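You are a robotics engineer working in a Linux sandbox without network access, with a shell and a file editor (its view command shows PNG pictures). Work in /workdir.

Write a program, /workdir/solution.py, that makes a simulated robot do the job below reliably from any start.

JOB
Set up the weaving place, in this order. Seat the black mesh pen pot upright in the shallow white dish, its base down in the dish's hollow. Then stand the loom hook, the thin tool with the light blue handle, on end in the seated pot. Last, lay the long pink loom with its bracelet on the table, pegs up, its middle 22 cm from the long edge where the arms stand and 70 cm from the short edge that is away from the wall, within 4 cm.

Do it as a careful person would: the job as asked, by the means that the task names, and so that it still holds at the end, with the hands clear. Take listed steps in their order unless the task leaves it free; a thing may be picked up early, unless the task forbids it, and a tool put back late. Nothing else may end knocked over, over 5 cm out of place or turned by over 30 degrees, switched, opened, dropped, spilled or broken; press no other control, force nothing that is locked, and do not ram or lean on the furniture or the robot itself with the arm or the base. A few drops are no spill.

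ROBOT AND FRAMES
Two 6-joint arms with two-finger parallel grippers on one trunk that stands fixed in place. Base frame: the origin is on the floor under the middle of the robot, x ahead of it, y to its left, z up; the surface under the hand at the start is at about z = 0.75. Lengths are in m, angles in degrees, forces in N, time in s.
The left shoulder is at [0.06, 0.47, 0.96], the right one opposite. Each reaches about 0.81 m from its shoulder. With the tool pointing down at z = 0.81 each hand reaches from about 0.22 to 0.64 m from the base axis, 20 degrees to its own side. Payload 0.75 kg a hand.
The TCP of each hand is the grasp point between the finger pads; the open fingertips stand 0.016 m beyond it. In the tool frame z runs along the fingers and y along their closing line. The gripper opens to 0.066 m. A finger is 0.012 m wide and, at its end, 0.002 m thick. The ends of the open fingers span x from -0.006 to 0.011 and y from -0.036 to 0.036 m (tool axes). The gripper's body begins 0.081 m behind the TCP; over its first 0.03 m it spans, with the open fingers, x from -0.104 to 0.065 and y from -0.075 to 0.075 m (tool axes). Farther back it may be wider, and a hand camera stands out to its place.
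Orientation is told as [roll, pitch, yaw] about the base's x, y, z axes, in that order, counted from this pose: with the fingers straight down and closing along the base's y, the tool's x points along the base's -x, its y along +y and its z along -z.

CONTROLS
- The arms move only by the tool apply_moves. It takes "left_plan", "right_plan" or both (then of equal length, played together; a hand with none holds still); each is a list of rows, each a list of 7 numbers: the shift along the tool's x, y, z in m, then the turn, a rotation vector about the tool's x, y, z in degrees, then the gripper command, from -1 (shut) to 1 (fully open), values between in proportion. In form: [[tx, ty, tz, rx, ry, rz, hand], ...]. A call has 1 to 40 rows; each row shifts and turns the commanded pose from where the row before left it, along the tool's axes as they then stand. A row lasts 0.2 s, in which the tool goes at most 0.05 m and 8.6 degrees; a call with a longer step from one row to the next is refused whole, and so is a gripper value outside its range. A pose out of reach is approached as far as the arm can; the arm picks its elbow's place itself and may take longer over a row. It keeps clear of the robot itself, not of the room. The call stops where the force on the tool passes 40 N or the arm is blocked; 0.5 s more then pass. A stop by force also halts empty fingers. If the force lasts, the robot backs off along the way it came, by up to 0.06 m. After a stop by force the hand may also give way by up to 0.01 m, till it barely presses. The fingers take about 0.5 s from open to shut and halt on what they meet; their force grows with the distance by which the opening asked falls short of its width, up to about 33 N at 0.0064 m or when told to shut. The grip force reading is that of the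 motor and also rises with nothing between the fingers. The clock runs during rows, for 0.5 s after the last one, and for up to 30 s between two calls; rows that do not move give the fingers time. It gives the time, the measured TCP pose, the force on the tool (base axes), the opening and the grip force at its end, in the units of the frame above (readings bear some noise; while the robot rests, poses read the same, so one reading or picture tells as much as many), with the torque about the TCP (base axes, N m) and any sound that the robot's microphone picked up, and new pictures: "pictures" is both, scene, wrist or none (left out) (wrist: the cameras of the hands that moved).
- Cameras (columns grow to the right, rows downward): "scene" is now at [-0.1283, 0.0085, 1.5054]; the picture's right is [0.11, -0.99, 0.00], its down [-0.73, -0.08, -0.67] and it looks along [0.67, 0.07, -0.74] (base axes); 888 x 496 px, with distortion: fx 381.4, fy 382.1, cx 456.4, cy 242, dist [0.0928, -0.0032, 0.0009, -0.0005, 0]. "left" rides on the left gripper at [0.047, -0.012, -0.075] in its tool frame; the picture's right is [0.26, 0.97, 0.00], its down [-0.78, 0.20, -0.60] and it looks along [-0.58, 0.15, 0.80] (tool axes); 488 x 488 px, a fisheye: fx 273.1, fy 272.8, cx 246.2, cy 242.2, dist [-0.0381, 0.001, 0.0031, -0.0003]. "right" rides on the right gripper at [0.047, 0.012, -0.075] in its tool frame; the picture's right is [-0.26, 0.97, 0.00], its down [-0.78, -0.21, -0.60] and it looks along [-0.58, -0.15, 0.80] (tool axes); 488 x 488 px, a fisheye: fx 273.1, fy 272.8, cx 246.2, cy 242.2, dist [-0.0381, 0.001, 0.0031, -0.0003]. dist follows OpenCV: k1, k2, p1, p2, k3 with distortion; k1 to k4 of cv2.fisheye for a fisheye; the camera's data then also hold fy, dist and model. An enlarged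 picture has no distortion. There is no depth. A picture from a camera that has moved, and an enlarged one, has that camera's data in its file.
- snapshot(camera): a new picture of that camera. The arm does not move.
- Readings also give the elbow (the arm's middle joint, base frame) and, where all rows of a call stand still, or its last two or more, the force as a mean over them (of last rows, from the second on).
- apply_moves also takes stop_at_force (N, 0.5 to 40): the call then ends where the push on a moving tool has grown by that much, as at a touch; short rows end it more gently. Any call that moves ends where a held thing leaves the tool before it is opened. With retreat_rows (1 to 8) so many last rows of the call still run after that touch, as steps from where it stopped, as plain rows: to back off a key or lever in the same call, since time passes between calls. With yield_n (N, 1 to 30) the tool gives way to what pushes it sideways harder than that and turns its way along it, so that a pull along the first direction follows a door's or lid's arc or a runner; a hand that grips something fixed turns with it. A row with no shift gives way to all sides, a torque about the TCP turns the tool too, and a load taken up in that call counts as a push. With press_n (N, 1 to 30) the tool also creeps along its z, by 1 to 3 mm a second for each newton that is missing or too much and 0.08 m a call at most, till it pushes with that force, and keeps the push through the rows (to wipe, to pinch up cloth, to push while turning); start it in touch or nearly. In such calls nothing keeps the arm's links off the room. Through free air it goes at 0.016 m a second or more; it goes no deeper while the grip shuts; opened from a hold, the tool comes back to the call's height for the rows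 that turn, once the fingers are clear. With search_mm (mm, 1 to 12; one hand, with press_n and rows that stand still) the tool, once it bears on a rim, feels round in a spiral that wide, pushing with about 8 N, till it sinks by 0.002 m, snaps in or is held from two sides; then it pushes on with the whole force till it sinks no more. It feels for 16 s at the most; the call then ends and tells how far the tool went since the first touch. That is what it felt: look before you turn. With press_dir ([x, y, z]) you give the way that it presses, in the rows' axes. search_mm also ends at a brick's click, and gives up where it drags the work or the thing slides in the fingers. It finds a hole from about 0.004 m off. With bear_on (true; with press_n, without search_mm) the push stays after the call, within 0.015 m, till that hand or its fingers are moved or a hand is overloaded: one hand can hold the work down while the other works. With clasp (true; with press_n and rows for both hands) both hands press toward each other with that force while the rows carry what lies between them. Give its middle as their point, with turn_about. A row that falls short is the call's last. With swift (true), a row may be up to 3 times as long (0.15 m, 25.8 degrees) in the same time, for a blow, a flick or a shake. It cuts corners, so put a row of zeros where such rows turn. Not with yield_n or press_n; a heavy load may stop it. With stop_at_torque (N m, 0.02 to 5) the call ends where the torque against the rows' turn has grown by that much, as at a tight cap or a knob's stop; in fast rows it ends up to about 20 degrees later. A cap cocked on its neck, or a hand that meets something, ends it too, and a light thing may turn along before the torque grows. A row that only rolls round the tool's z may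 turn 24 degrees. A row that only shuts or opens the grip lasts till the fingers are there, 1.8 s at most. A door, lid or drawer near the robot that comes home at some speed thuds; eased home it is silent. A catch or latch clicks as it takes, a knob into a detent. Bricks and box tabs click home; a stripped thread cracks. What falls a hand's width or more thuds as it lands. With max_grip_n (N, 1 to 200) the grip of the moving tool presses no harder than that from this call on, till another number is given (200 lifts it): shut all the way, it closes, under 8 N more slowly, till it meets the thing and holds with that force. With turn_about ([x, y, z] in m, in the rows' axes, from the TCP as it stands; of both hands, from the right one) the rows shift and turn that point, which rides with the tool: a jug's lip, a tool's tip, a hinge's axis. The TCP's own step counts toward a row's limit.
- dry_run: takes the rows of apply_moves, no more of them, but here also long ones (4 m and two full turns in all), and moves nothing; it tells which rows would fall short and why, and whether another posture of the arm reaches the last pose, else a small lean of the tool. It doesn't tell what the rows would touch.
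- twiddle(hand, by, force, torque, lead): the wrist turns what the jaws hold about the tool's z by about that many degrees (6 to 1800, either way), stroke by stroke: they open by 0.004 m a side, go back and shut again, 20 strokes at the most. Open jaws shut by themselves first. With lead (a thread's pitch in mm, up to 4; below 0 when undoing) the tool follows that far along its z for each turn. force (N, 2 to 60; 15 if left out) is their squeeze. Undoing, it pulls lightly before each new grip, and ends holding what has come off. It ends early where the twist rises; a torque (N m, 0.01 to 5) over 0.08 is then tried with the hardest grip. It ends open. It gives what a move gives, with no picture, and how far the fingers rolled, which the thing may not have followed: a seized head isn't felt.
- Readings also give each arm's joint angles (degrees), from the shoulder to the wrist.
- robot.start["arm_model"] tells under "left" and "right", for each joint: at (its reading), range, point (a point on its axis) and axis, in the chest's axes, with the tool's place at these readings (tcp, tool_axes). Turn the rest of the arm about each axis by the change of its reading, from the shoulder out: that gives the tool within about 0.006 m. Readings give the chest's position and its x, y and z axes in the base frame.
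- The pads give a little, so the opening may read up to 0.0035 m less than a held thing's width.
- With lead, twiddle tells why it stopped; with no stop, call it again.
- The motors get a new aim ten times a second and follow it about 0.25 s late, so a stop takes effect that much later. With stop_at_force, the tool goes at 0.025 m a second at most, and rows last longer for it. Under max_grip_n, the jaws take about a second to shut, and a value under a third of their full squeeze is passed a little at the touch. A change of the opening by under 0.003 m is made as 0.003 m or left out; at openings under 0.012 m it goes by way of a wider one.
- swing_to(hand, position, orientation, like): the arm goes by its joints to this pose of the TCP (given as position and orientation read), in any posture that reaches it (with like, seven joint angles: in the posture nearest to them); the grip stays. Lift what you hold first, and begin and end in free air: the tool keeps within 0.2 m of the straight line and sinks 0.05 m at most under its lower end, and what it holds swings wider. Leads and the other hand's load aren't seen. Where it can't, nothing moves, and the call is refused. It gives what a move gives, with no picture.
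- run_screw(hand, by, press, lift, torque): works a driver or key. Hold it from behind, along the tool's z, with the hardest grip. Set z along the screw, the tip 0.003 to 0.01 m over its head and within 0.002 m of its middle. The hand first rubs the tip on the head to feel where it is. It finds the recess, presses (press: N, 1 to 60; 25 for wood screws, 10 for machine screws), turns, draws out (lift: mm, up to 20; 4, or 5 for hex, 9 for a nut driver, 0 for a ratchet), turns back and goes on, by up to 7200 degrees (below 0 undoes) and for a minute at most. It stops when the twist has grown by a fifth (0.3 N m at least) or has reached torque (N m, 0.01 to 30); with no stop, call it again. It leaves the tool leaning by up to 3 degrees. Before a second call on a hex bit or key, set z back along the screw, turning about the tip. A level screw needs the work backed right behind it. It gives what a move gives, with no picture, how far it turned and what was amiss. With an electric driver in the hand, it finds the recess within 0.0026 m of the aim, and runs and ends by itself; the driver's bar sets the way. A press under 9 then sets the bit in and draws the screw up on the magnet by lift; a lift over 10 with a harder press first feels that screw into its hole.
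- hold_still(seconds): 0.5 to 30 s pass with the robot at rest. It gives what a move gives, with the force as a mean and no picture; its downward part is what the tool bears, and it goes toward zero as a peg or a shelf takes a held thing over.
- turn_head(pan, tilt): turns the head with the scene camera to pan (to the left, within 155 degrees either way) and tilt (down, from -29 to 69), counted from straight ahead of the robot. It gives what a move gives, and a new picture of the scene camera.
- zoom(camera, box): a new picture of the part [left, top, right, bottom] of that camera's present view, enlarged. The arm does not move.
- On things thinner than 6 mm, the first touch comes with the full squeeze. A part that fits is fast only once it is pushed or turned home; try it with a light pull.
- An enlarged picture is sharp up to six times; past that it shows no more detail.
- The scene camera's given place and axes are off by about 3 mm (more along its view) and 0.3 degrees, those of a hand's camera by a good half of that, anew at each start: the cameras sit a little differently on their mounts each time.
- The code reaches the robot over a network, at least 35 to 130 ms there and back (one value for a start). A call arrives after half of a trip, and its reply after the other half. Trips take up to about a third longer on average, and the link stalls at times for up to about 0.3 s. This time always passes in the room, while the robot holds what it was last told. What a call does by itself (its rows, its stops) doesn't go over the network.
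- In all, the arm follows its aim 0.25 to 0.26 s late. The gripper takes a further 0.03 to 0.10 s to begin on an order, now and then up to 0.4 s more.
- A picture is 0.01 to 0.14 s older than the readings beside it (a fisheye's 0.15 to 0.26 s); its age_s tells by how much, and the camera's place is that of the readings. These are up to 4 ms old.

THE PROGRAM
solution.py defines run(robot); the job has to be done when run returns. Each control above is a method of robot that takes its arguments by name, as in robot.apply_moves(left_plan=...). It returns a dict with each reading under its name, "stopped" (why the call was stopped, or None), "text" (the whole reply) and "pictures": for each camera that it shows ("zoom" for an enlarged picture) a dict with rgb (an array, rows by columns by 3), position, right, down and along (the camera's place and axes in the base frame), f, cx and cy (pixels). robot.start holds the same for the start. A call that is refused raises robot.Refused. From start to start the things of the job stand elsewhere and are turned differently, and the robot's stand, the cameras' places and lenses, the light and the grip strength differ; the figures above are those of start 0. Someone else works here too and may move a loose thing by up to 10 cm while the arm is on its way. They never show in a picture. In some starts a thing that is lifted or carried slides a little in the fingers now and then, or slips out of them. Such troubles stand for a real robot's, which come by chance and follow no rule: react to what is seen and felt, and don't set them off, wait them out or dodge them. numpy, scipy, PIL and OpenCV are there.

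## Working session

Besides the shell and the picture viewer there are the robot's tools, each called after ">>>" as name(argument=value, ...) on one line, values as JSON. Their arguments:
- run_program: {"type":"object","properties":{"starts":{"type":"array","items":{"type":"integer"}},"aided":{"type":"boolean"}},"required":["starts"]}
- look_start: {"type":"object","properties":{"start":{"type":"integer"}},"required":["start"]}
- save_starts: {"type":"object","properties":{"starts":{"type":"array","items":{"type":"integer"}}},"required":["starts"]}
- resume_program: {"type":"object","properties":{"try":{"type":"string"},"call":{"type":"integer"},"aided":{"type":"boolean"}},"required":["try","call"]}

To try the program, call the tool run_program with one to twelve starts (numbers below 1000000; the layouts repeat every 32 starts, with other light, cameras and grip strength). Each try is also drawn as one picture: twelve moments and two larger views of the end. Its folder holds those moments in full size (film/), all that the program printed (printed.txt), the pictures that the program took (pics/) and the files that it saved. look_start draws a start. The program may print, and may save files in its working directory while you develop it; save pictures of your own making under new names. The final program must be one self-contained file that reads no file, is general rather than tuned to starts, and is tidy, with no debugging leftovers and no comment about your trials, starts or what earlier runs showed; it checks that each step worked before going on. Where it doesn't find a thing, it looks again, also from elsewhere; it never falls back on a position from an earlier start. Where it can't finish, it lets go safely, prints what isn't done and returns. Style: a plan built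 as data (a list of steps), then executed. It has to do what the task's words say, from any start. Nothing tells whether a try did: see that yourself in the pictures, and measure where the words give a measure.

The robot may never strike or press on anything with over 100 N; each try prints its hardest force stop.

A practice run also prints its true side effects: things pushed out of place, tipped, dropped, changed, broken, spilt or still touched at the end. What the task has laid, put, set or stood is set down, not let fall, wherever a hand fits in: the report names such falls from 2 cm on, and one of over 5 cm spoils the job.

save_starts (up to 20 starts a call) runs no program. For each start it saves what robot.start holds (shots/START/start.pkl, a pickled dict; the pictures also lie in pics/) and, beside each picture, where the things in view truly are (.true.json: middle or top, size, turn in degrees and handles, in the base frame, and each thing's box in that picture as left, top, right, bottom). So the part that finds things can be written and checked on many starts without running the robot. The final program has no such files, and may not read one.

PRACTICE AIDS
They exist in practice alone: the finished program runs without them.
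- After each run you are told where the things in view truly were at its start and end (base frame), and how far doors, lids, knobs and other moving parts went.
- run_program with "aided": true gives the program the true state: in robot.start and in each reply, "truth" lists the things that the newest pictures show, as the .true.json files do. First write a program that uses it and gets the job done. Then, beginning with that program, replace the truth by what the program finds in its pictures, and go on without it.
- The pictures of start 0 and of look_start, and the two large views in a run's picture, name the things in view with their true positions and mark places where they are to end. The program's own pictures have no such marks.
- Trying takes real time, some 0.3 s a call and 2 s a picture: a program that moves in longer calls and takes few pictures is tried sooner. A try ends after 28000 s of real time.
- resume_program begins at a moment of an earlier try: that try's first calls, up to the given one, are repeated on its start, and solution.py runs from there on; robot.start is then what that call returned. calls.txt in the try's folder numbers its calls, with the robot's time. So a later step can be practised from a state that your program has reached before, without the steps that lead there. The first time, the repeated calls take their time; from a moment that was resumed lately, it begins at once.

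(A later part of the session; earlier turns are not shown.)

View /workdir/v/a.png

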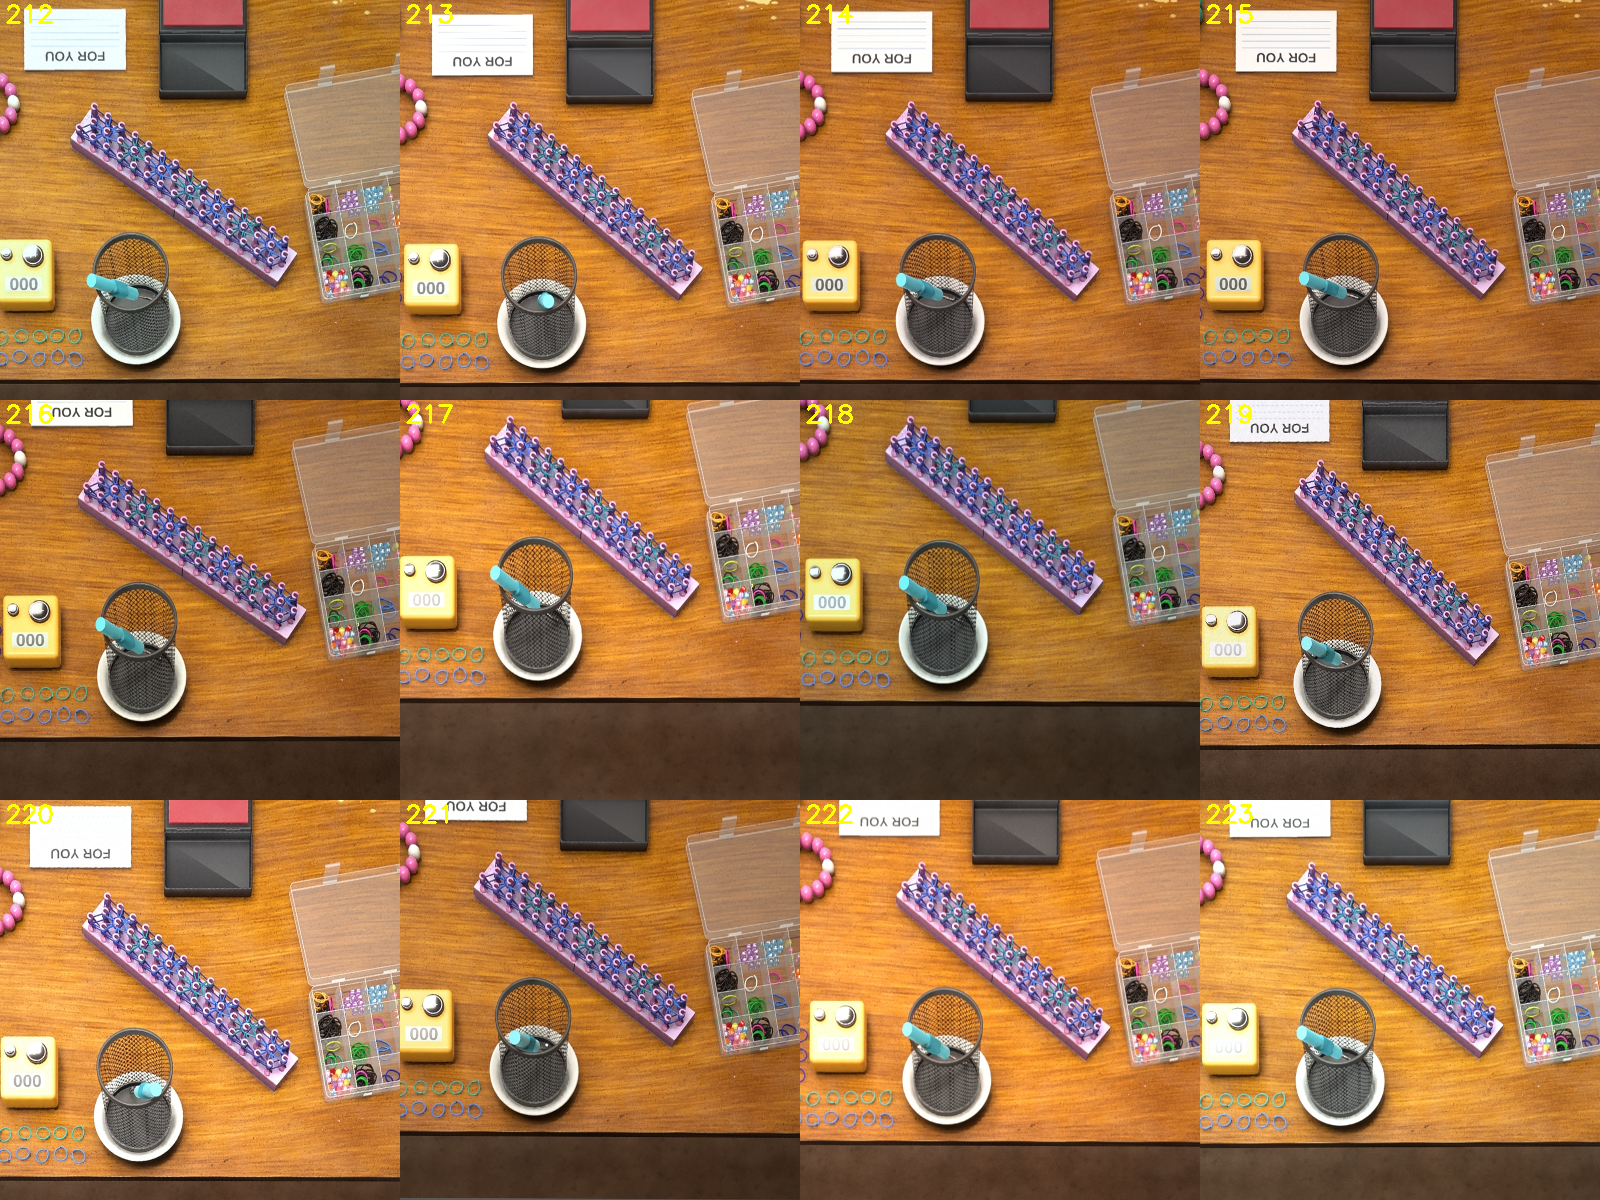

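>>> run_program(starts=[224,225,226,227,228,229,230,231,3001,3006,3022,3033])

```text
start 224: the program ran to its end; ended at 215 s after 153 calls; force stops 0; side effects: none; picture: runs/027_start224/film.png
truly, at the start (base frame, m): pen pot middle [0.542, -0.006, 0.799], turned -21.0 degrees; dish top [0.36, 0.025, 0.758], turned -90.0 degrees; loom hook middle [0.328, -0.369, 0.756], turned -74.0 degrees; pot top [0.542, -0.006, 0.754], turned -21.0 degrees; pink peg loom middle [0.37, -0.118, 0.765], turned -27.0 degrees; craft table top [0.58, -0.19, 0.75], turned -90.0 degrees; count key middle [0.434, 0.148, 0.78], slid to -0.0 (shut 0.0, open 0.002); rubber band middle [0.325, 0.102, 0.751]; rubber band middle [0.328, 0.124, 0.751]; rubber band middle [0.354, 0.102, 0.751]; rubber band middle [0.354, 0.124, 0.751]; rubber band middle [0.326, 0.147, 0.751]; rubber band middle [0.353, 0.145, 0.751]; clear key middle [0.436, 0.18, 0.78], slid to -0.0 (shut 0.0, open 0.002); band counter middle [0.42, 0.16, 0.764], turned 90.0 degrees; bead dish middle [0.36, 0.025, 0.762], turned -90.0 degrees
truly, at the end (base frame, m): pen pot middle [0.362, 0.026, 0.814], turned -3.0 degrees; dish top [0.362, 0.026, 0.758], turned -90.0 degrees; loom hook middle [0.357, 0.03, 0.828], turned -36.0 degrees; pot top [0.361, 0.025, 0.769], turned -3.0 degrees; pink peg loom middle [0.52, -0.045, 0.765], turned -43.0 degrees; craft table top [0.58, -0.19, 0.75], turned -90.0 degrees; pencil middle [0.33, -0.53, 0.753], turned 180.0 degrees; clay pendant middle [0.388, -0.524, 0.753], turned -30.0 degrees; bead bowl middle [0.385, 0.36, 0.773], turned -90.0 degrees; felt dauber middle [0.465, -0.49, 0.782], turned -90.0 degrees; clay pendant middle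 [0.37, -0.604, 0.753], turned -130.0 degrees; bead scale middle [0.45, 0.535, 0.759], turned 90.0 degrees; gel pot lid middle [0.375, -0.675, 0.775], turned 90.0 degrees; blue lid middle [0.535, 0.385, 0.813], turned -90.0 degrees; pot of glazing gel middle [0.375, -0.675, 0.763], turned 90.0 degrees; tub of blue beads middle [0.535, 0.385, 0.783], turned -90.0 degrees
truly, parts that move: count key slides from 0 (shut) to 2 (open) mm: -0 at the start, -0 to -0 on the way, -0 at the end; clear key slides from 0 (shut) to 2 (open) mm: -0 at the start, -0 to -0 on the way, -0 at the end; ink pad lid turns from 0 (shut) to 180 (open) degrees: 180 at the start, 180 to 180 on the way, 180 at the end
Going to seat the pen pot in the dish.
Going to stand the loom hook in the pot.
Trouble: the fingers missed the hook
Going to stand the loom hook in the pot.
Going to lay the loom in its place.

start 225: the program ran to its end; ended at 328 s after 250 calls; force stops 0; side effects: none; picture: runs/027_start225/film.png
truly, at the start (base frame, m): pen pot middle [0.522, 0.166, 0.799], turned 99.0 degrees; dish top [0.36, 0.025, 0.758], turned -90.0 degrees; loom hook middle [0.367, -0.431, 0.756], turned -176.0 degrees; pot top [0.522, 0.166, 0.754], turned 99.0 degrees; pink peg loom middle [0.37, -0.118, 0.765], turned -27.0 degrees; craft table top [0.58, -0.19, 0.75], turned -90.0 degrees; starburst bracelet middle [0.37, -0.12, 0.774], turned -27.0 degrees; letter bead middle [0.398, -0.215, 0.761], turned 116.0 degrees; letter bead middle [0.403, -0.23, 0.762], turned -88.0 degrees; letter bead middle [0.402, -0.238, 0.762], turned 97.0 degrees; letter bead middle [0.418, -0.228, 0.762], turned -87.0 degrees; loom band middle [0.407, -0.25, 0.761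], turned -86.0 degrees; loom band middle [0.437, -0.211, 0.756], turned -82.0 degrees; loom band middle [0.41, -0.251, 0.76], turned -88.0 degrees; loom band middle [0.414, -0.25, 0.761], turned -93.0 degrees; letter bead middle [0.429, -0.242, 0.761], turned -77.0 degrees
truly, at the end (base frame, m): pen pot middle [0.36, 0.025, 0.814], turned 79.0 degrees; dish top [0.36, 0.025, 0.758], turned -90.0 degrees; loom hook middle [0.419, -0.44, 0.756], turned -173.0 degrees; pot top [0.361, 0.027, 0.769], turned 79.0 degrees; pink peg loom middle [0.37, -0.118, 0.765], turned -27.0 degrees; craft table top [0.58, -0.19, 0.75], turned -90.0 degrees; pencil middle [0.33, -0.53, 0.753], turned 180.0 degrees; clay pendant middle [0.388, -0.524, 0.753], turned -30.0 degrees; bead bowl middle [0.385, 0.36, 0.773], turned -90.0 degrees; felt dauber middle [0.465, -0.49, 0.782], turned -90.0 degrees; clay pendant middle [0.37, -0.604, 0.753], turned -130.0 degrees; bead scale middle [0.45, 0.535, 0.759], turned 90.0 degrees; gel pot lid middle [0.375, -0.675, 0.775], turned 90.0 degrees; blue lid middle [0.535, 0.385, 0.813], turned -90.0 degrees; pot of glazing gel middle [0.375, -0.675, 0.763], turned 90.0 degrees; tub of blue beads middle [0.535, 0.385, 0.783], turned -90.0 degrees
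truly, parts that move: clear key slides from 0 (shut) to 2 (open) mm: -0 at the start, -0 to -0 on the way, -0 at the end; count key slides from 0 (shut) to 2 (open) mm: -0 at the start, -0 to -0 on the way, -0 at the end
Going to seat the pen pot in the dish.
Going to stand the loom hook in the pot.
Trouble: the hook is no longer where it was
Going to stand the loom hook in the pot.
Trouble: the hook is no longer where it was
Going to stand the loom hook in the pot.
Trouble: the hook is no longer where it was
Going to stand the loom hook in the pot.
Trouble: the hook is no longer where it was
Going to stand the loom hook in the pot.
Trouble: the hook is no longer where it was
Going to stand the loom hook in the pot.
Trouble: the hook is no longer where it was
Going to stand the loom hook in the pot.
Trouble: the hook is no longer where it was
Going to stand the loom hook in the pot.
Trouble: the hook is no longer where it was
Going to stand the loom hook in the pot.
Trouble: the hook is no longer where it was
Going to stand the loom hook in the pot.
Trouble: the hook is no longer where it was
Going to stand the loom hook in the pot.
Trouble: the hook is no longer where it was
Not done: stand the loom hook in the pot.
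Not done: lay the loom in its place.

start 226: the program ran to its end; ended at 184 s after 127 calls; force stops 0; side effects: none; picture: runs/027_start226/film.png
truly, at the start (base frame, m): pen pot middle [0.532, -0.079, 0.799], turned 99.0 degrees; dish top [0.36, 0.025, 0.758], turned -90.0 degrees; loom hook middle [0.34, -0.352, 0.756], turned -90.0 degrees; pink peg loom middle [0.37, -0.118, 0.765], turned -27.0 degrees; craft table top [0.58, -0.19, 0.75], turned -90.0 degrees; bead dish middle [0.36, 0.025, 0.762], turned -90.0 degrees; rubber band middle [0.354, 0.102, 0.751]; rubber band middle [0.325, 0.102, 0.751]; count key middle [0.434, 0.148, 0.78], slid to -0.0 (shut 0.0, open 0.002); rubber band middle [0.354, 0.124, 0.751]; rubber band middle [0.328, 0.124, 0.751]; rubber band middle [0.353, 0.146, 0.751]; rubber band middle [0.326, 0.147, 0.751]; band counter middle [0.42, 0.16, 0.764], turned 90.0 degrees; clear key middle [0.436, 0.18, 0.78], slid to -0.0 (shut 0.0, open 0.002); rubber band middle [0.353, 0.169, 0.751]
truly, at the end (base frame, m): pen pot middle [0.36, 0.024, 0.814], turned 119.0 degrees; dish top [0.36, 0.025, 0.758], turned -91.0 degrees; loom hook middle [0.358, 0.03, 0.829], turned -47.0 degrees; pot top [0.359, 0.026, 0.769], turned 119.0 degrees; pink peg loom middle [0.517, -0.046, 0.765], turned -44.0 degrees; craft table top [0.58, -0.19, 0.75], turned -90.0 degrees; pencil middle [0.33, -0.53, 0.753], turned 180.0 degrees; clay pendant middle [0.388, -0.524, 0.753], turned -30.0 degrees; bead bowl middle [0.385, 0.36, 0.773], turned -90.0 degrees; felt dauber middle [0.465, -0.49, 0.782], turned -90.0 degrees; clay pendant middle [0.37, -0.604, 0.753], turned -130.0 degrees; bead scale middle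 [0.45, 0.535, 0.759], turned 90.0 degrees; gel pot lid middle [0.375, -0.675, 0.775], turned 90.0 degrees; blue lid middle [0.535, 0.385, 0.813], turned -90.0 degrees; pot of glazing gel middle [0.375, -0.675, 0.763], turned 90.0 degrees; tub of blue beads middle [0.535, 0.385, 0.783], turned -90.0 degrees
truly, parts that move: count key slides from 0 (shut) to 2 (open) mm: -0 at the start, -0 to -0 on the way, -0 at the end; clear key slides from 0 (shut) to 2 (open) mm: -0 at the start, -0 to -0 on the way, -0 at the end; ink pad lid turns from 0 (shut) to 180 (open) degrees: 180 at the start, 180 to 180 on the way, 180 at the end
Going to seat the pen pot in the dish.
Going to stand the loom hook in the pot.
Going to lay the loom in its place.

start 227: the program ran to its end; ended at 203 s after 142 calls; force stops 0; side effects: none; picture: runs/027_start227/film.png
truly, at the start (base frame, m): pen pot middle [0.535, -0.03, 0.799], turned 56.0 degrees; dish top [0.36, 0.025, 0.758], turned -90.0 degrees; loom hook middle [0.336, -0.358, 0.756], turned 107.0 degrees; pink peg loom middle [0.37, -0.118, 0.765], turned -27.0 degrees; craft table top [0.58, -0.19, 0.75], turned -90.0 degrees; starburst bracelet middle [0.37, -0.12, 0.774], turned -27.0 degrees; bead scale middle [0.45, 0.535, 0.759], turned 90.0 degrees; bead scale tare button middle [0.536, 0.59, 0.769], slid to -0.0 (shut 0.0, open 0.002); bead dish middle [0.36, 0.025, 0.762], turned -90.0 degrees; clear bead box middle [0.475, -0.295, 0.76], turned -80.0 degrees; dial middle [0.66, 0.59, 0.798], turned to 0.0 degrees (shut 0.0, open 355.0); blue lid middle [0.535, 0.385, 0.813], turned -90.0 degrees; kitchen timer middle [0.66, 0.59, 0.767], turned 90.0 degrees; bead bowl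 middle [0.385, 0.36, 0.773], turned -90.0 degrees; rubber band middle [0.325, 0.102, 0.751]; rubber band middle [0.354, 0.102, 0.751]
truly, at the end (base frame, m): pen pot middle [0.36, 0.025, 0.814], turned 76.0 degrees; dish top [0.36, 0.025, 0.758], turned -91.0 degrees; loom hook middle [0.357, 0.029, 0.828], turned -52.0 degrees; pot top [0.36, 0.026, 0.769], turned 76.0 degrees; pink peg loom middle [0.515, -0.041, 0.765], turned -35.0 degrees; craft table top [0.58, -0.19, 0.75], turned -90.0 degrees; pencil middle [0.33, -0.53, 0.753], turned 180.0 degrees; clay pendant middle [0.388, -0.524, 0.753], turned -30.0 degrees; bead bowl middle [0.385, 0.36, 0.773], turned -90.0 degrees; felt dauber middle [0.465, -0.49, 0.782], turned -90.0 degrees; clay pendant middle [0.37, -0.604, 0.753], turned -130.0 degrees; bead scale middle [0.45, 0.535, 0.759], turned 90.0 degrees; gel pot lid middle [0.375, -0.675, 0.775], turned 90.0 degrees; blue lid middle [0.535, 0.385, 0.813], turned -90.0 degrees; pot of glazing gel middle [0.375, -0.675, 0.763], turned 90.0 degrees; tub of blue beads middle [0.535, 0.385, 0.783], turned -90.0 degrees
truly, parts that move: bead scale tare button slides from 0 (shut) to 2 (open) mm: -0 at the start, -0 to -0 on the way, -0 at the end; dial turns from 0 (shut) to 355 (open) degrees: 0 at the start, 0 to 0 on the way, 0 at the end; bead box lid turns from 0 (shut) to 186 (open) degrees: 186 at the start, 186 to 186 on the way, 186 at the end; ink pad lid turns from 0 (shut) to 180 (open) degrees: 180 at the start, 180 to 180 on the way, 180 at the end; count key slides from 0 (shut) to 2 (open) mm: -0 at the start, -0 to -0 on the way, -0 at the end; clear key slides from 0 (shut) to 2 (open) mm: -0 at the start, -0 to -0 on the way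, -0 at the end
Going to seat the pen pot in the dish.
Trouble: the pot is no longer where it was
Going to seat the pen pot in the dish.
Going to stand the loom hook in the pot.
Going to lay the loom in its place.

start 228: the program ran to its end; ended at 184 s after 127 calls; force stops 0; side effects: none; picture: runs/027_start228/film.png
truly, at the start (base frame, m): pen pot middle [0.607, 0.052, 0.799], turned 35.0 degrees; dish top [0.36, 0.025, 0.758], turned -90.0 degrees; loom hook middle [0.34, -0.365, 0.756], turned 88.0 degrees; pot top [0.607, 0.052, 0.754], turned 35.0 degrees; pink peg loom middle [0.37, -0.118, 0.765], turned -27.0 degrees; craft table top [0.58, -0.19, 0.75], turned -90.0 degrees; starburst bracelet middle [0.37, -0.12, 0.774], turned -27.0 degrees; loom band middle [0.421, -0.256, 0.764], turned -101.0 degrees; loom band middle [0.407, -0.25, 0.761], turned -86.0 degrees; loom band middle [0.414, -0.25, 0.761], turned -93.0 degrees; loom band middle [0.413, -0.26, 0.761], turned -88.0 degrees; loom band middle [0.437, -0.211, 0.756], turned -82.0 degrees; loom band middle [0.441, -0.215, 0.756], turned -80.0 degrees; loom band middle [0.482, -0.204, 0.766], turned -71.0 degrees; loom band middle [0.458, -0.217, 0.758], turned -80.0 degrees; loom band middle [0.446, -0.246, 0.757], turned -81.0 degrees
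truly, at the end (base frame, m): pen pot middle [0.361, 0.024, 0.814], turned 23.0 degrees; dish top [0.361, 0.024, 0.758], turned -91.0 degrees; loom hook middle [0.358, 0.029, 0.827], turned -45.0 degrees; pot top [0.364, 0.023, 0.769], turned 23.0 degrees; pink peg loom middle [0.521, -0.041, 0.765], turned -39.0 degrees; craft table top [0.58, -0.19, 0.75], turned -90.0 degrees; pencil middle [0.33, -0.53, 0.753], turned 180.0 degrees; clay pendant middle [0.388, -0.524, 0.753], turned -30.0 degrees; bead bowl middle [0.385, 0.36, 0.773], turned -90.0 degrees; felt dauber middle [0.465, -0.49, 0.782], turned -90.0 degrees; clay pendant middle [0.37, -0.604, 0.753], turned -130.0 degrees; bead scale middle [0.45, 0.535, 0.759], turned 90.0 degrees; gel pot lid middle [0.375, -0.675, 0.775], turned 90.0 degrees; blue lid middle [0.535, 0.385, 0.813], turned -90.0 degrees; pot of glazing gel middle [0.375, -0.675, 0.763], turned 90.0 degrees; loom band middle [0.425, -0.292, 0.754], turned -81.0 degrees
truly, parts that move: count key slides from 0 (shut) to 2 (open) mm: -0 at the start, -0 to -0 on the way, -0 at the end; clear key slides from 0 (shut) to 2 (open) mm: -0 at the start, -0 to -0 on the way, -0 at the end; ink pad lid turns from 0 (shut) to 180 (open) degrees: 180 at the start, 180 to 180 on the way, 180 at the end
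Going to seat the pen pot in the dish.
Going to stand the loom hook in the pot.
Going to lay the loom in its place.

start 229: the program ran to its end; ended at 204 s after 142 calls; force stops 0; side effects: none; picture: runs/027_start229/film.png
truly, at the start (base frame, m): pen pot middle [0.512, 0.043, 0.799], turned 87.0 degrees; dish top [0.36, -0.025, 0.758], turned -90.0 degrees; loom hook middle [0.34, -0.402, 0.756], turned -90.0 degrees; pot top [0.512, 0.043, 0.754], turned 87.0 degrees; pink peg loom middle [0.37, -0.168, 0.765], turned -27.0 degrees; craft table top [0.58, -0.24, 0.75], turned -90.0 degrees; starburst bracelet middle [0.37, -0.17, 0.774], turned -27.0 degrees; count key middle [0.434, 0.098, 0.78], slid to -0.0 (shut 0.0, open 0.002); clear key middle [0.436, 0.13, 0.78], slid to -0.0 (shut 0.0, open 0.002); rubber band middle [0.354, 0.052, 0.751]; band counter middle [0.42, 0.11, 0.764], turned 90.0 degrees; rubber band middle [0.354, 0.074, 0.751]; rubber band middle [0.325, 0.052, 0.751]; rubber band middle [0.328, 0.074, 0.751]; rubber band middle [0.353, 0.096, 0.751]; bead dish middle [0.36, -0.025, 0.762], turned -90.0 degrees
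truly, at the end (base frame, m): pen pot middle [0.36, -0.025, 0.814], turned 45.0 degrees; dish top [0.36, -0.025, 0.758], turned -90.0 degrees; loom hook middle [0.361, -0.019, 0.828], turned -58.0 degrees; pot top [0.362, -0.025, 0.769], turned 45.0 degrees; pink peg loom middle [0.516, -0.087, 0.765], turned -36.0 degrees; craft table top [0.58, -0.24, 0.75], turned -90.0 degrees; pencil middle [0.33, -0.58, 0.753], turned 180.0 degrees; clay pendant middle [0.388, -0.574, 0.753], turned -30.0 degrees; bead scale middle [0.45, 0.485, 0.759], turned 90.0 degrees; felt dauber middle [0.465, -0.54, 0.782], turned -90.0 degrees; bead bowl middle [0.385, 0.31, 0.773], turned -90.0 degrees; loom band middle [0.421, -0.306, 0.764], turned -101.0 degrees; clay pendant middle [0.37, -0.654, 0.753], turned -130.0 degrees; loom band middle [0.407, -0.3, 0.761], turned -86.0 degrees; loom band middle [0.423, -0.303, 0.765], turned -106.0 degrees; loom band middle [0.41, -0.3, 0.76], turned -88.0 degrees
truly, parts that move: count key slides from 0 (shut) to 2 (open) mm: -0 at the start, -0 to -0 on the way, -0 at the end; clear key slides from 0 (shut) to 2 (open) mm: -0 at the start, -0 to -0 on the way, -0 at the end; bead scale tare button slides from 0 (shut) to 2 (open) mm: -0 at the start, -0 to -0 on the way, -0 at the end
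Going to seat the pen pot in the dish.
Trouble: the pot is no longer where it was
Going to seat the pen pot in the dish.
Going to stand the loom hook in the pot.
Going to lay the loom in its place.

start 230: the program ran to its end; ended at 181 s after 126 calls; force stops 0; side effects: none; picture: runs/027_start230/film.png
truly, at the start (base frame, m): pen pot middle [0.603, 0.067, 0.799], turned 75.0 degrees; dish top [0.41, 0.025, 0.758], turned -90.0 degrees; loom hook middle [0.39, -0.352, 0.756], turned -90.0 degrees; pot top [0.603, 0.067, 0.754], turned 75.0 degrees; pink peg loom middle [0.42, -0.118, 0.765], turned -27.0 degrees; craft table top [0.63, -0.19, 0.75], turned -90.0 degrees; starburst bracelet middle [0.42, -0.12, 0.774], turned -27.0 degrees; bead scale middle [0.5, 0.535, 0.759], turned 90.0 degrees; bead scale tare button middle [0.586, 0.59, 0.769], slid to -0.0 (shut 0.0, open 0.002); bead dish middle [0.41, 0.025, 0.762], turned -90.0 degrees; bead bowl middle [0.435, 0.36, 0.773], turned -90.0 degrees; rubber band middle [0.376, 0.147, 0.751]; dial middle [0.71, 0.59, 0.798], turned to 0.0 degrees (shut 0.0, open 355.0); blue lid middle [0.585, 0.385, 0.813], turned -90.0 degrees; rubber band middle [0.403, 0.145, 0.751]
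truly, at the end (base frame, m): pen pot middle [0.412, 0.024, 0.814], turned 49.0 degrees; dish top [0.412, 0.024, 0.758], turned -91.0 degrees; loom hook middle [0.41, 0.029, 0.828], turned -57.0 degrees; pot top [0.412, 0.025, 0.769], turned 49.0 degrees; pink peg loom middle [0.565, -0.046, 0.765], turned -40.0 degrees; craft table top [0.63, -0.19, 0.75], turned -90.0 degrees; pencil middle [0.38, -0.53, 0.753], turned 180.0 degrees; clay pendant middle [0.438, -0.525, 0.753], turned -30.0 degrees; bead bowl middle [0.435, 0.36, 0.773], turned -90.0 degrees; clay pendant middle [0.42, -0.604, 0.753], turned -130.0 degrees; felt dauber middle [0.515, -0.49, 0.782], turned -90.0 degrees; gel pot lid middle [0.425, -0.675, 0.775], turned 90.0 degrees; bead scale middle [0.5, 0.535, 0.759], turned 90.0 degrees; pot of glazing gel middle [0.425, -0.675, 0.763], turned 90.0 degrees; blue lid middle [0.585, 0.385, 0.813], turned -90.0 degrees; rubber band middle [0.377, 0.217, 0.751]
truly, parts that move: bead scale tare button slides from 0 (shut) to 2 (open) mm: -0 at the start, -0 to -0 on the way, -0 at the end; dial turns from 0 (shut) to 355 (open) degrees: 0 at the start, 0 to 0 on the way, 0 at the end; count key slides from 0 (shut) to 2 (open) mm: -0 at the start, -0 to -0 on the way, -0 at the end; clear key slides from 0 (shut) to 2 (open) mm: -0 at the start, -0 to -0 on the way, -0 at the end; ink pad lid turns from 0 (shut) to 180 (open) degrees: 180 at the start, 180 to 180 on the way, 180 at the end
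Going to seat the pen pot in the dish.
Going to stand the loom hook in the pot.
Going to lay the loom in its place.

start 231: the program ran to its end; ended at 176 s after 127 calls; force stops 0; side effects: none; picture: runs/027_start231/film.png
truly, at the start (base frame, m): pen pot middle [0.485, -0.101, 0.799], turned -62.0 degrees; dish top [0.31, 0.025, 0.758], turned -90.0 degrees; loom hook middle [0.29, -0.352, 0.756], turned -90.0 degrees; pot top [0.485, -0.101, 0.754], turned -62.0 degrees; pink peg loom middle [0.32, -0.118, 0.765], turned -27.0 degrees; craft table top [0.53, -0.19, 0.75], turned -90.0 degrees; loom band middle [0.371, -0.256, 0.764], turned -101.0 degrees; loom band middle [0.373, -0.253, 0.765], turned -106.0 degrees; letter bead middle [0.38, -0.329, 0.755], turned 137.0 degrees; letter bead middle [0.39, -0.327, 0.755], turned -26.0 degrees; letter bead middle [0.387, -0.318, 0.755], turned -15.0 degrees; letter bead middle [0.376, -0.31, 0.755], turned -147.0 degrees; letter bead middle [0.367, -0.311, 0.755], turned 54.0 degrees; letter bead middle [0.386, -0.308, 0.755], turned 12.0 degrees; loom band middle [0.363, -0.26, 0.761], turned -88.0 degrees; loom band middle [0.375, -0.292, 0.754], turned -81.0 degrees
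truly, at the end (base frame, m): pen pot middle [0.31, 0.025, 0.814], turned -36.0 degrees; dish top [0.31, 0.025, 0.758], turned -90.0 degrees; loom hook middle [0.303, 0.026, 0.828], turned -33.0 degrees; pot top [0.312, 0.026, 0.769], turned -36.0 degrees; pink peg loom middle [0.47, -0.05, 0.765], turned -44.0 degrees; craft table top [0.53, -0.19, 0.75], turned -90.0 degrees; pencil middle [0.28, -0.53, 0.753], turned 180.0 degrees; felt dauber middle [0.415, -0.49, 0.782], turned -90.0 degrees; clay pendant middle [0.338, -0.524, 0.753], turned -30.0 degrees; bead bowl middle [0.335, 0.36, 0.773], turned -90.0 degrees; bead scale middle [0.4, 0.535, 0.759], turned 90.0 degrees; blue lid middle [0.485, 0.385, 0.813], turned -90.0 degrees; clay pendant middle [0.32, -0.604, 0.753], turned -130.0 degrees; gel pot lid middle [0.325, -0.675, 0.775], turned 90.0 degrees; tub of blue beads middle [0.485, 0.385, 0.783], turned -90.0 degrees; pot of glazing gel middle [0.325, -0.675, 0.763], turned 90.0 degrees
truly, parts that move: count key slides from 0 (shut) to 2 (open) mm: -0 at the start, -0 to -0 on the way, -0 at the end; clear key slides from 0 (shut) to 2 (open) mm: -0 at the start, -0 to -0 on the way, -0 at the end; press lever turns from 0 (shut) to 62 (open) degrees: -0 at the start, -0 to -0 on the way, -0 at the end
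Going to seat the pen pot in the dish.
Going to stand the loom hook in the pot.
Going to lay the loom in its place.

start 3001: the program ran to its end; ended at 179 s after 126 calls; force stops 0; side effects: none; picture: runs/027_start3001/film.png
truly, at the start (base frame, m): pen pot middle [0.656, 0.089, 0.799], turned 170.0 degrees; dish top [0.41, 0.025, 0.758], turned -90.0 degrees; loom hook middle [0.39, -0.352, 0.756], turned -90.0 degrees; pot top [0.656, 0.089, 0.754], turned 170.0 degrees; pink peg loom middle [0.42, -0.118, 0.765], turned -27.0 degrees; craft table top [0.63, -0.19, 0.75], turned -90.0 degrees; starburst bracelet middle [0.42, -0.12, 0.774], turned -27.0 degrees; loom band middle [0.471, -0.256, 0.764], turned -101.0 degrees; loom band middle [0.463, -0.26, 0.761], turned -88.0 degrees; loom band middle [0.475, -0.292, 0.754], turned -81.0 degrees; rubber band middle [0.378, 0.124, 0.751]; rubber band middle [0.376, 0.147, 0.751]; rubber band middle [0.375, 0.102, 0.751]; rubber band middle [0.378, 0.171, 0.751]; rubber band middle [0.404, 0.124, 0.751]; rubber band middle [0.403, 0.145, 0.751]
truly, at the end (base frame, m): pen pot middle [0.411, 0.025, 0.814], turned 146.0 degrees; dish top [0.411, 0.025, 0.758], turned -90.0 degrees; loom hook middle [0.406, 0.024, 0.828], turned 1.0 degrees; pot top [0.411, 0.025, 0.769], turned 146.0 degrees; pink peg loom middle [0.568, -0.041, 0.765], turned -40.0 degrees; craft table top [0.63, -0.19, 0.75], turned -90.0 degrees; pencil middle [0.38, -0.53, 0.753], turned 180.0 degrees; bead bowl middle [0.435, 0.36, 0.773], turned -90.0 degrees; clay pendant middle [0.438, -0.525, 0.753], turned -30.0 degrees; clay pendant middle [0.42, -0.604, 0.753], turned -130.0 degrees; felt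 dauber middle [0.515, -0.49, 0.782], turned -90.0 degrees; bead scale middle [0.5, 0.535, 0.759], turned 90.0 degrees; gel pot lid middle [0.425, -0.675, 0.775], turned 90.0 degrees; pot of glazing gel middle [0.425, -0.675, 0.763], turned 90.0 degrees; blue lid middle [0.585, 0.385, 0.813], turned -90.0 degrees; rubber band middle [0.377, 0.217, 0.751]
truly, parts that move: clear key slides from 0 (shut) to 2 (open) mm: -0 at the start, -0 to -0 on the way, -0 at the end; count key slides from 0 (shut) to 2 (open) mm: -0 at the start, -0 to -0 on the way, -0 at the end; ink pad lid turns from 0 (shut) to 180 (open) degrees: 180 at the start, 180 to 180 on the way, 180 at the end
Going to seat the pen pot in the dish.
Going to stand the loom hook in the pot.
Going to lay the loom in its place.

start 3006: the program ran to its end; ended at 274 s after 186 calls; force stops 0; side effects: none; picture: runs/027_start3006/film.png
truly, at the start (base frame, m): pen pot middle [0.595, 0.081, 0.799], turned -15.0 degrees; dish top [0.36, 0.025, 0.758], turned -90.0 degrees; loom hook middle [0.34, -0.352, 0.756], turned -90.0 degrees; pink peg loom middle [0.37, -0.118, 0.765], turned -27.0 degrees; craft table top [0.58, -0.19, 0.75], turned -90.0 degrees; bead scale tare button middle [0.536, 0.59, 0.769], slid to -0.0 (shut 0.0, open 0.002); starburst bracelet middle [0.37, -0.12, 0.774], turned -27.0 degrees; bead scale middle [0.45, 0.535, 0.759], turned 90.0 degrees; dial middle [0.66, 0.59, 0.798], turned to 0.0 degrees (shut 0.0, open 355.0); kitchen timer middle [0.66, 0.59, 0.767], turned 90.0 degrees; bead dish middle [0.36, 0.025, 0.762], turned -90.0 degrees; clear bead box middle [0.475, -0.295, 0.76], turned -80.0 degrees; rubber band middle [0.325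, 0.102, 0.751]; rubber band middle [0.354, 0.102, 0.751]; blue lid middle [0.535, 0.385, 0.813], turned -90.0 degrees; rubber band middle [0.328, 0.124, 0.751]
truly, at the end (base frame, m): pen pot middle [0.361, 0.025, 0.814], turned -35.0 degrees; dish top [0.361, 0.025, 0.758], turned -90.0 degrees; loom hook middle [0.357, 0.028, 0.828], turned -37.0 degrees; pot top [0.361, 0.025, 0.769], turned -35.0 degrees; pink peg loom middle [0.517, -0.034, 0.765], turned -31.0 degrees; craft table top [0.58, -0.19, 0.75], turned -90.0 degrees; pencil middle [0.33, -0.53, 0.753], turned 180.0 degrees; clay pendant middle [0.388, -0.524, 0.753], turned -30.0 degrees; bead bowl middle [0.385, 0.36, 0.773], turned -90.0 degrees; felt dauber middle [0.465, -0.49, 0.782], turned -90.0 degrees; clay pendant middle [0.37, -0.604, 0.753], turned -130.0 degrees; bead scale middle [0.45, 0.535, 0.759], turned 90.0 degrees; gel pot lid middle [0.375, -0.675, 0.775], turned 90.0 degrees; blue lid middle [0.535, 0.385, 0.813], turned -90.0 degrees; pot of glazing gel middle [0.375, -0.675, 0.763], turned 90.0 degrees; tub of blue beads middle [0.535, 0.385, 0.783], turned -90.0 degrees
truly, parts that move: bead scale tare button slides from 0 (shut) to 2 (open) mm: -0 at the start, -0 to -0 on the way, -0 at the end; dial turns from 0 (shut) to 355 (open) degrees: 0 at the start, 0 to 0 on the way, 0 at the end; clear key slides from 0 (shut) to 2 (open) mm: -0 at the start, -0 to -0 on the way, -0 at the end; count key slides from 0 (shut) to 2 (open) mm: -0 at the start, -0 to -0 on the way, -0 at the end; ink pad lid turns from 0 (shut) to 180 (open) degrees: 180 at the start, 180 to 180 on the way, 180 at the end
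Going to seat the pen pot in the dish.
Trouble: the pot is no longer where it was
Going to seat the pen pot in the dish.
Going to stand the loom hook in the pot.
Trouble: the hook does not hang in the fingers as it should
Going to stand the loom hook in the pot.
Going to lay the loom in its place.

start 3022: the program ran to its end; ended at 198 s after 146 calls; force stops 0; side effects: none; picture: runs/027_start3022/film.png
truly, at the start (base frame, m): pen pot middle [0.485, -0.086, 0.799], turned 40.0 degrees; dish top [0.31, 0.025, 0.758], turned -90.0 degrees; loom hook middle [0.271, -0.356, 0.756], turned -97.0 degrees; pot top [0.485, -0.086, 0.754], turned 40.0 degrees; pink peg loom middle [0.32, -0.118, 0.765], turned -27.0 degrees; craft table top [0.53, -0.19, 0.75], turned -90.0 degrees; count key middle [0.384, 0.148, 0.78], slid to -0.0 (shut 0.0, open 0.002); bead dish middle [0.31, 0.025, 0.762], turned -90.0 degrees; clear key middle [0.386, 0.18, 0.78], slid to -0.0 (shut 0.0, open 0.002); rubber band middle [0.304, 0.102, 0.751]; band counter middle [0.37, 0.16, 0.764], turned 90.0 degrees; rubber band middle [0.304, 0.124, 0.751]; loom band middle [0.373, -0.253, 0.765], turned -106.0 degrees; loom band middle [0.371, -0.256, 0.764], turned -101.0 degrees; rubber band middle [0.275, 0.102, 0.751]; loom band middle [0.363, -0.26, 0.761], turned -88.0 degrees
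truly, at the end (base frame, m): pen pot middle [0.311, 0.025, 0.814], turned 64.0 degrees; dish top [0.31, 0.025, 0.758], turned -90.0 degrees; loom hook middle [0.309, 0.032, 0.828], turned -50.0 degrees; pot top [0.311, 0.026, 0.769], turned 64.0 degrees; pink peg loom middle [0.472, -0.046, 0.765], turned -43.0 degrees; craft table top [0.53, -0.19, 0.75], turned -90.0 degrees; pencil middle [0.28, -0.53, 0.753], turned 180.0 degrees; felt dauber middle [0.415, -0.49, 0.782], turned -90.0 degrees; clay pendant middle [0.338, -0.524, 0.753], turned -30.0 degrees; bead bowl middle [0.335, 0.36, 0.773], turned -90.0 degrees; bead scale middle [0.4, 0.535, 0.759], turned 90.0 degrees; blue lid middle [0.485, 0.385, 0.813], turned -90.0 degrees; clay pendant middle [0.32, -0.604, 0.753], turned -130.0 degrees; gel pot lid middle [0.325, -0.675, 0.775], turned 90.0 degrees; tub of blue beads middle [0.485, 0.385, 0.783], turned -90.0 degrees; red lid middle [0.49, 0.3, 0.813], turned -90.0 degrees
truly, parts that move: count key slides from 0 (shut) to 2 (open) mm: -0 at the start, -0 to -0 on the way, -0 at the end; clear key slides from 0 (shut) to 2 (open) mm: -0 at the start, -0 to -0 on the way, -0 at the end
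Going to seat the pen pot in the dish.
Trouble: the pot is no longer where it was
Going to seat the pen pot in the dish.
Going to stand the loom hook in the pot.
Going to lay the loom in its place.

start 3033: the program ran to its end; ended at 254 s after 174 calls; force stops 0; side effects: none; picture: runs/027_start3033/film.png
truly, at the start (base frame, m): pen pot middle [0.656, 0.089, 0.799], turned 170.0 degrees; dish top [0.41, 0.025, 0.758], turned -90.0 degrees; loom hook middle [0.39, -0.352, 0.756], turned -90.0 degrees; pink peg loom middle [0.42, -0.118, 0.765], turned -27.0 degrees; craft table top [0.63, -0.19, 0.75], turned -90.0 degrees; bead scale middle [0.5, 0.535, 0.759], turned 90.0 degrees; starburst bracelet middle [0.42, -0.12, 0.774], turned -27.0 degrees; bead scale tare button middle [0.586, 0.59, 0.769], slid to -0.0 (shut 0.0, open 0.002); bead dish middle [0.41, 0.025, 0.762], turned -90.0 degrees; clear bead box middle [0.525, -0.295, 0.76], turned -80.0 degrees; bead bowl middle [0.435, 0.36, 0.773], turned -90.0 degrees; dial middle [0.71, 0.59, 0.798], turned to 0.0 degrees (shut 0.0, open 355.0); blue lid middle [0.585, 0.385, 0.813], turned -90.0 degrees
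truly, at the end (base frame, m): pen pot middle [0.412, 0.024, 0.814], turned 147.0 degrees; dish top [0.412, 0.024, 0.758], turned -91.0 degrees; loom hook middle [0.41, 0.03, 0.828], turned -58.0 degrees; pot top [0.413, 0.023, 0.769], turned 147.0 degrees; pink peg loom middle [0.57, -0.044, 0.765], turned -39.0 degrees; craft table top [0.63, -0.19, 0.75], turned -90.0 degrees; pencil middle [0.38, -0.53, 0.753], turned 180.0 degrees; bead bowl middle [0.435, 0.36, 0.773], turned -90.0 degrees; clay pendant middle [0.438, -0.525, 0.753], turned -30.0 degrees; clay pendant middle [0.42, -0.604, 0.753], turned -130.0 degrees; felt dauber middle [0.515, -0.49, 0.782], turned -90.0 degrees; bead scale middle [0.5, 0.535, 0.759], turned 90.0 degrees; gel pot lid middle [0.425, -0.675, 0.775], turned 90.0 degrees; pot of glazing gel middle [0.425, -0.675, 0.763], turned 90.0 degrees; blue lid middle [0.585, 0.385, 0.813], turned -90.0 degrees; rubber band middle [0.377, 0.217, 0.751]
truly, parts that move: bead scale tare button slides from 0 (shut) to 2 (open) mm: -0 at the start, -0 to -0 on the way, -0 at the end; dial turns from 0 (shut) to 355 (open) degrees: 0 at the start, 0 to 0 on the way, 0 at the end; clear key slides from 0 (shut) to 2 (open) mm: -0 at the start, -0 to -0 on the way, -0 at the end; count key slides from 0 (shut) to 2 (open) mm: -0 at the start, -0 to -0 on the way, -0 at the end; ink pad lid turns from 0 (shut) to 180 (open) degrees: 180 at the start, 180 to 180 on the way, 180 at the end
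Going to seat the pen pot in the dish.
Going to stand the loom hook in the pot.
Trouble: the hook does not hang in the fingers as it should
Going to stand the loom hook in the pot.
Going to lay the loom in its place.
```

```bash
cd /workdir && ls runs/027_start225/pics | grep -v json | tr '\n' ' ' | cut -c1-1500; echo; sed -n '48,100p' runs/027_start225/calls.txt | tr '\n' ';'
```

```text
000_left.png 000_right.png 000_scene.png 003_scene.png 005_scene.png 006_zoom.png 007_zoom.png 008_zoom.png 009_zoom.png 010_zoom.png 013_left.png 015_left.png 016_zoom.png 019_left.png 020_zoom.png 028_left.png 029_zoom.png 033_left.png 034_zoom.png 036_left.png 038_zoom.png 049_scene.png 051_scene.png 052_zoom.png 053_zoom.png 054_zoom.png 055_zoom.png 056_zoom.png 057_zoom.png 060_left.png 062_right.png 065_right.png 067_right.png 074_scene.png 076_scene.png 077_zoom.png 078_zoom.png 079_zoom.png 080_zoom.png 081_zoom.png 082_zoom.png 085_left.png 087_right.png 090_right.png 095_scene.png 097_scene.png 098_zoom.png 099_zoom.png 100_zoom.png 101_zoom.png 102_zoom.png 103_zoom.png 106_left.png 108_right.png 111_right.png 116_scene.png 118_scene.png 119_zoom.png 120_zoom.png 121_zoom.png 122_zoom.png 123_zoom.png 124_zoom.png 126_left.png 129_right.png 131_right.png 136_scene.png 138_scene.png 139_zoom.png 140_zoom.png 141_zoom.png 142_zoom.png 143_zoom.png 144_zoom.png 146_left.png 149_right.png 151_right.png 156_scene.png 158_scene.png 159_zoom.png 160_zoom.png 161_zoom.png 162_zoom.png 163_zoom.png 164_zoom.png 166_left.png 169_right.png 171_right.png 176_scene.png 178_scene.png 179_zoom.png 180_zoom.png 181_zoom.png 182_zoom.png 183_zoom.png 184_zoom.png 186_left.png 188_right.png 191_right.png 195_scene.png 197_scene.png 198_zoom.png 199_zoom.png 200_zoom.png 201_zoom.png 202_zoom.png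 203_zoom.png 205_left.png 207_right.png 210_right.png 214_scene.png 216_scene.png 217_z

48 63.1 s zoom;49 63.3 s zoom;50 68.6 s apply_moves;51 69.4 s apply_moves;52 71.7 s apply_moves;53 72.5 s apply_moves;54 75.3 s apply_moves;55 76.0 s apply_moves;56 78.2 s apply_moves;57 79.0 s apply_moves;58 81.1 s apply_moves;59 82.9 s swing_to;60 85.5 s apply_moves;61 86.7 s swing_to;62 87.9 s turn_head;63 89.0 s hold_still;64 89.0 s snapshot;65 89.1 s zoom;66 89.2 s zoom;67 89.2 s zoom;68 89.3 s zoom;69 90.7 s zoom;70 90.9 s zoom;71 96.1 s apply_moves;72 96.9 s apply_moves;73 99.7 s apply_moves;74 100.4 s apply_moves;75 103.2 s apply_moves;76 104.0 s apply_moves;77 106.7 s swing_to;78 108.9 s apply_moves;79 110.4 s swing_to;80 111.6 s turn_head;81 112.7 s hold_still;82 112.8 s snapshot;83 112.9 s zoom;84 112.9 s zoom;85 113.0 s zoom;86 113.1 s zoom;87 114.4 s zoom;88 114.6 s zoom;89 119.8 s apply_moves;90 120.6 s apply_moves;91 123.4 s apply_moves;92 124.1 s apply_moves;93 127.0 s apply_moves;94 127.7 s apply_moves;95 130.6 s swing_to;96 132.8 s apply_moves;97 134.2 s swing_to;98 135.4 s turn_head;99 136.5 s hold_still;100 136.5 s snapshot;
```

View /workdir/runs/027_start225/film.png

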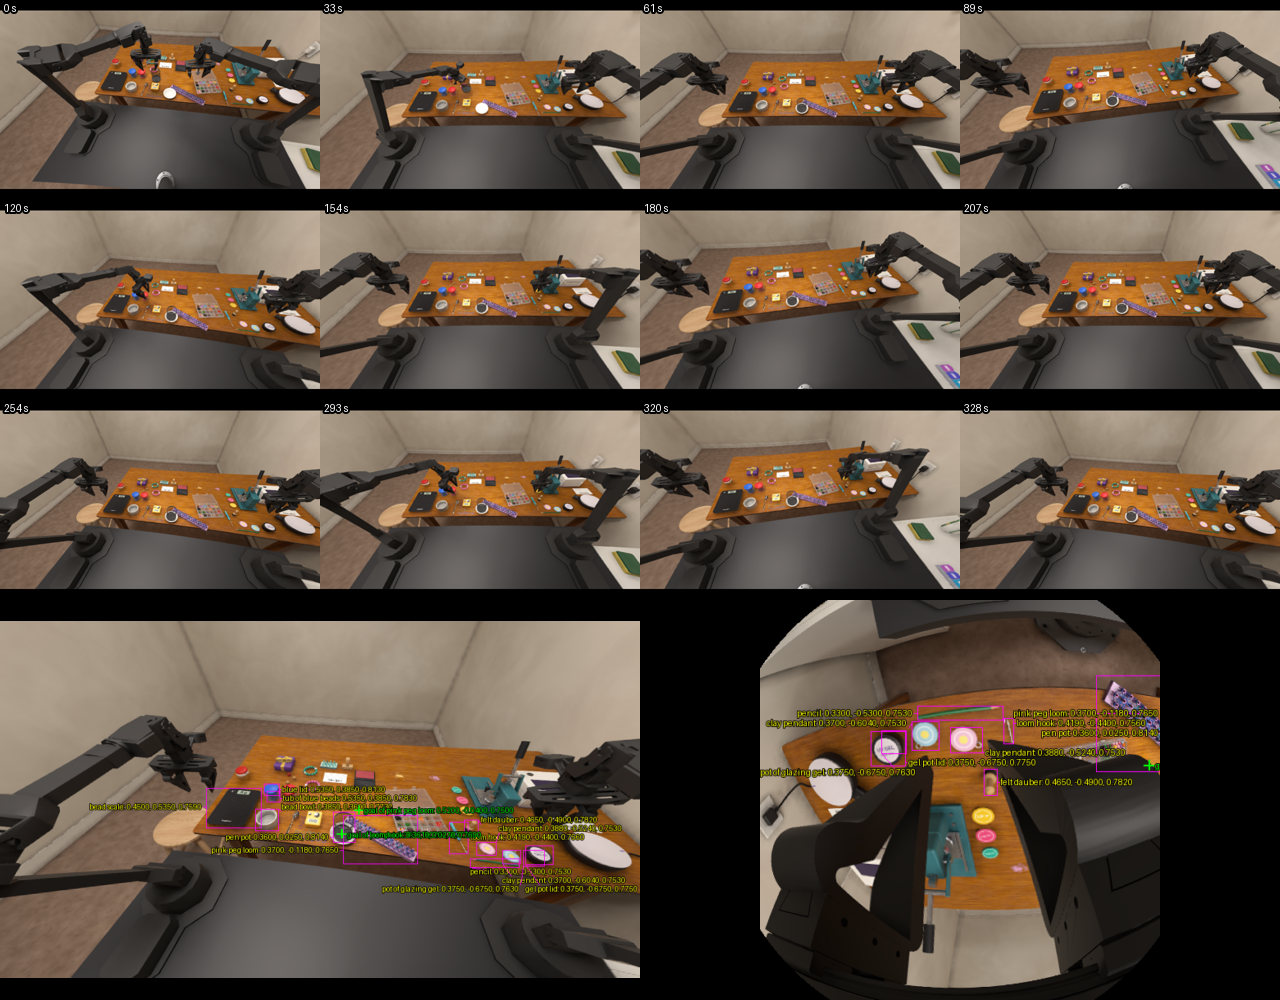

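```bash
cd /workdir && python - <<'EOF'
import cv2,numpy as np
d='runs/027_start225/pics/'
names=['065_right','067_right','090_right','111_right','131_right','077_zoom']
ims=[cv2.resize(cv2.imread(d+n+'.png'),(488,488)) for n in names]
for im,n in zip(ims,names): cv2.putText(im,n,(5,20),0,0.7,(0,255,255),2)
cv2.imwrite('v/a.png',np.vstack([np.hstack(ims[:3]),np.hstack(ims[3:])]))
EOF
```

```text
(no output)
```

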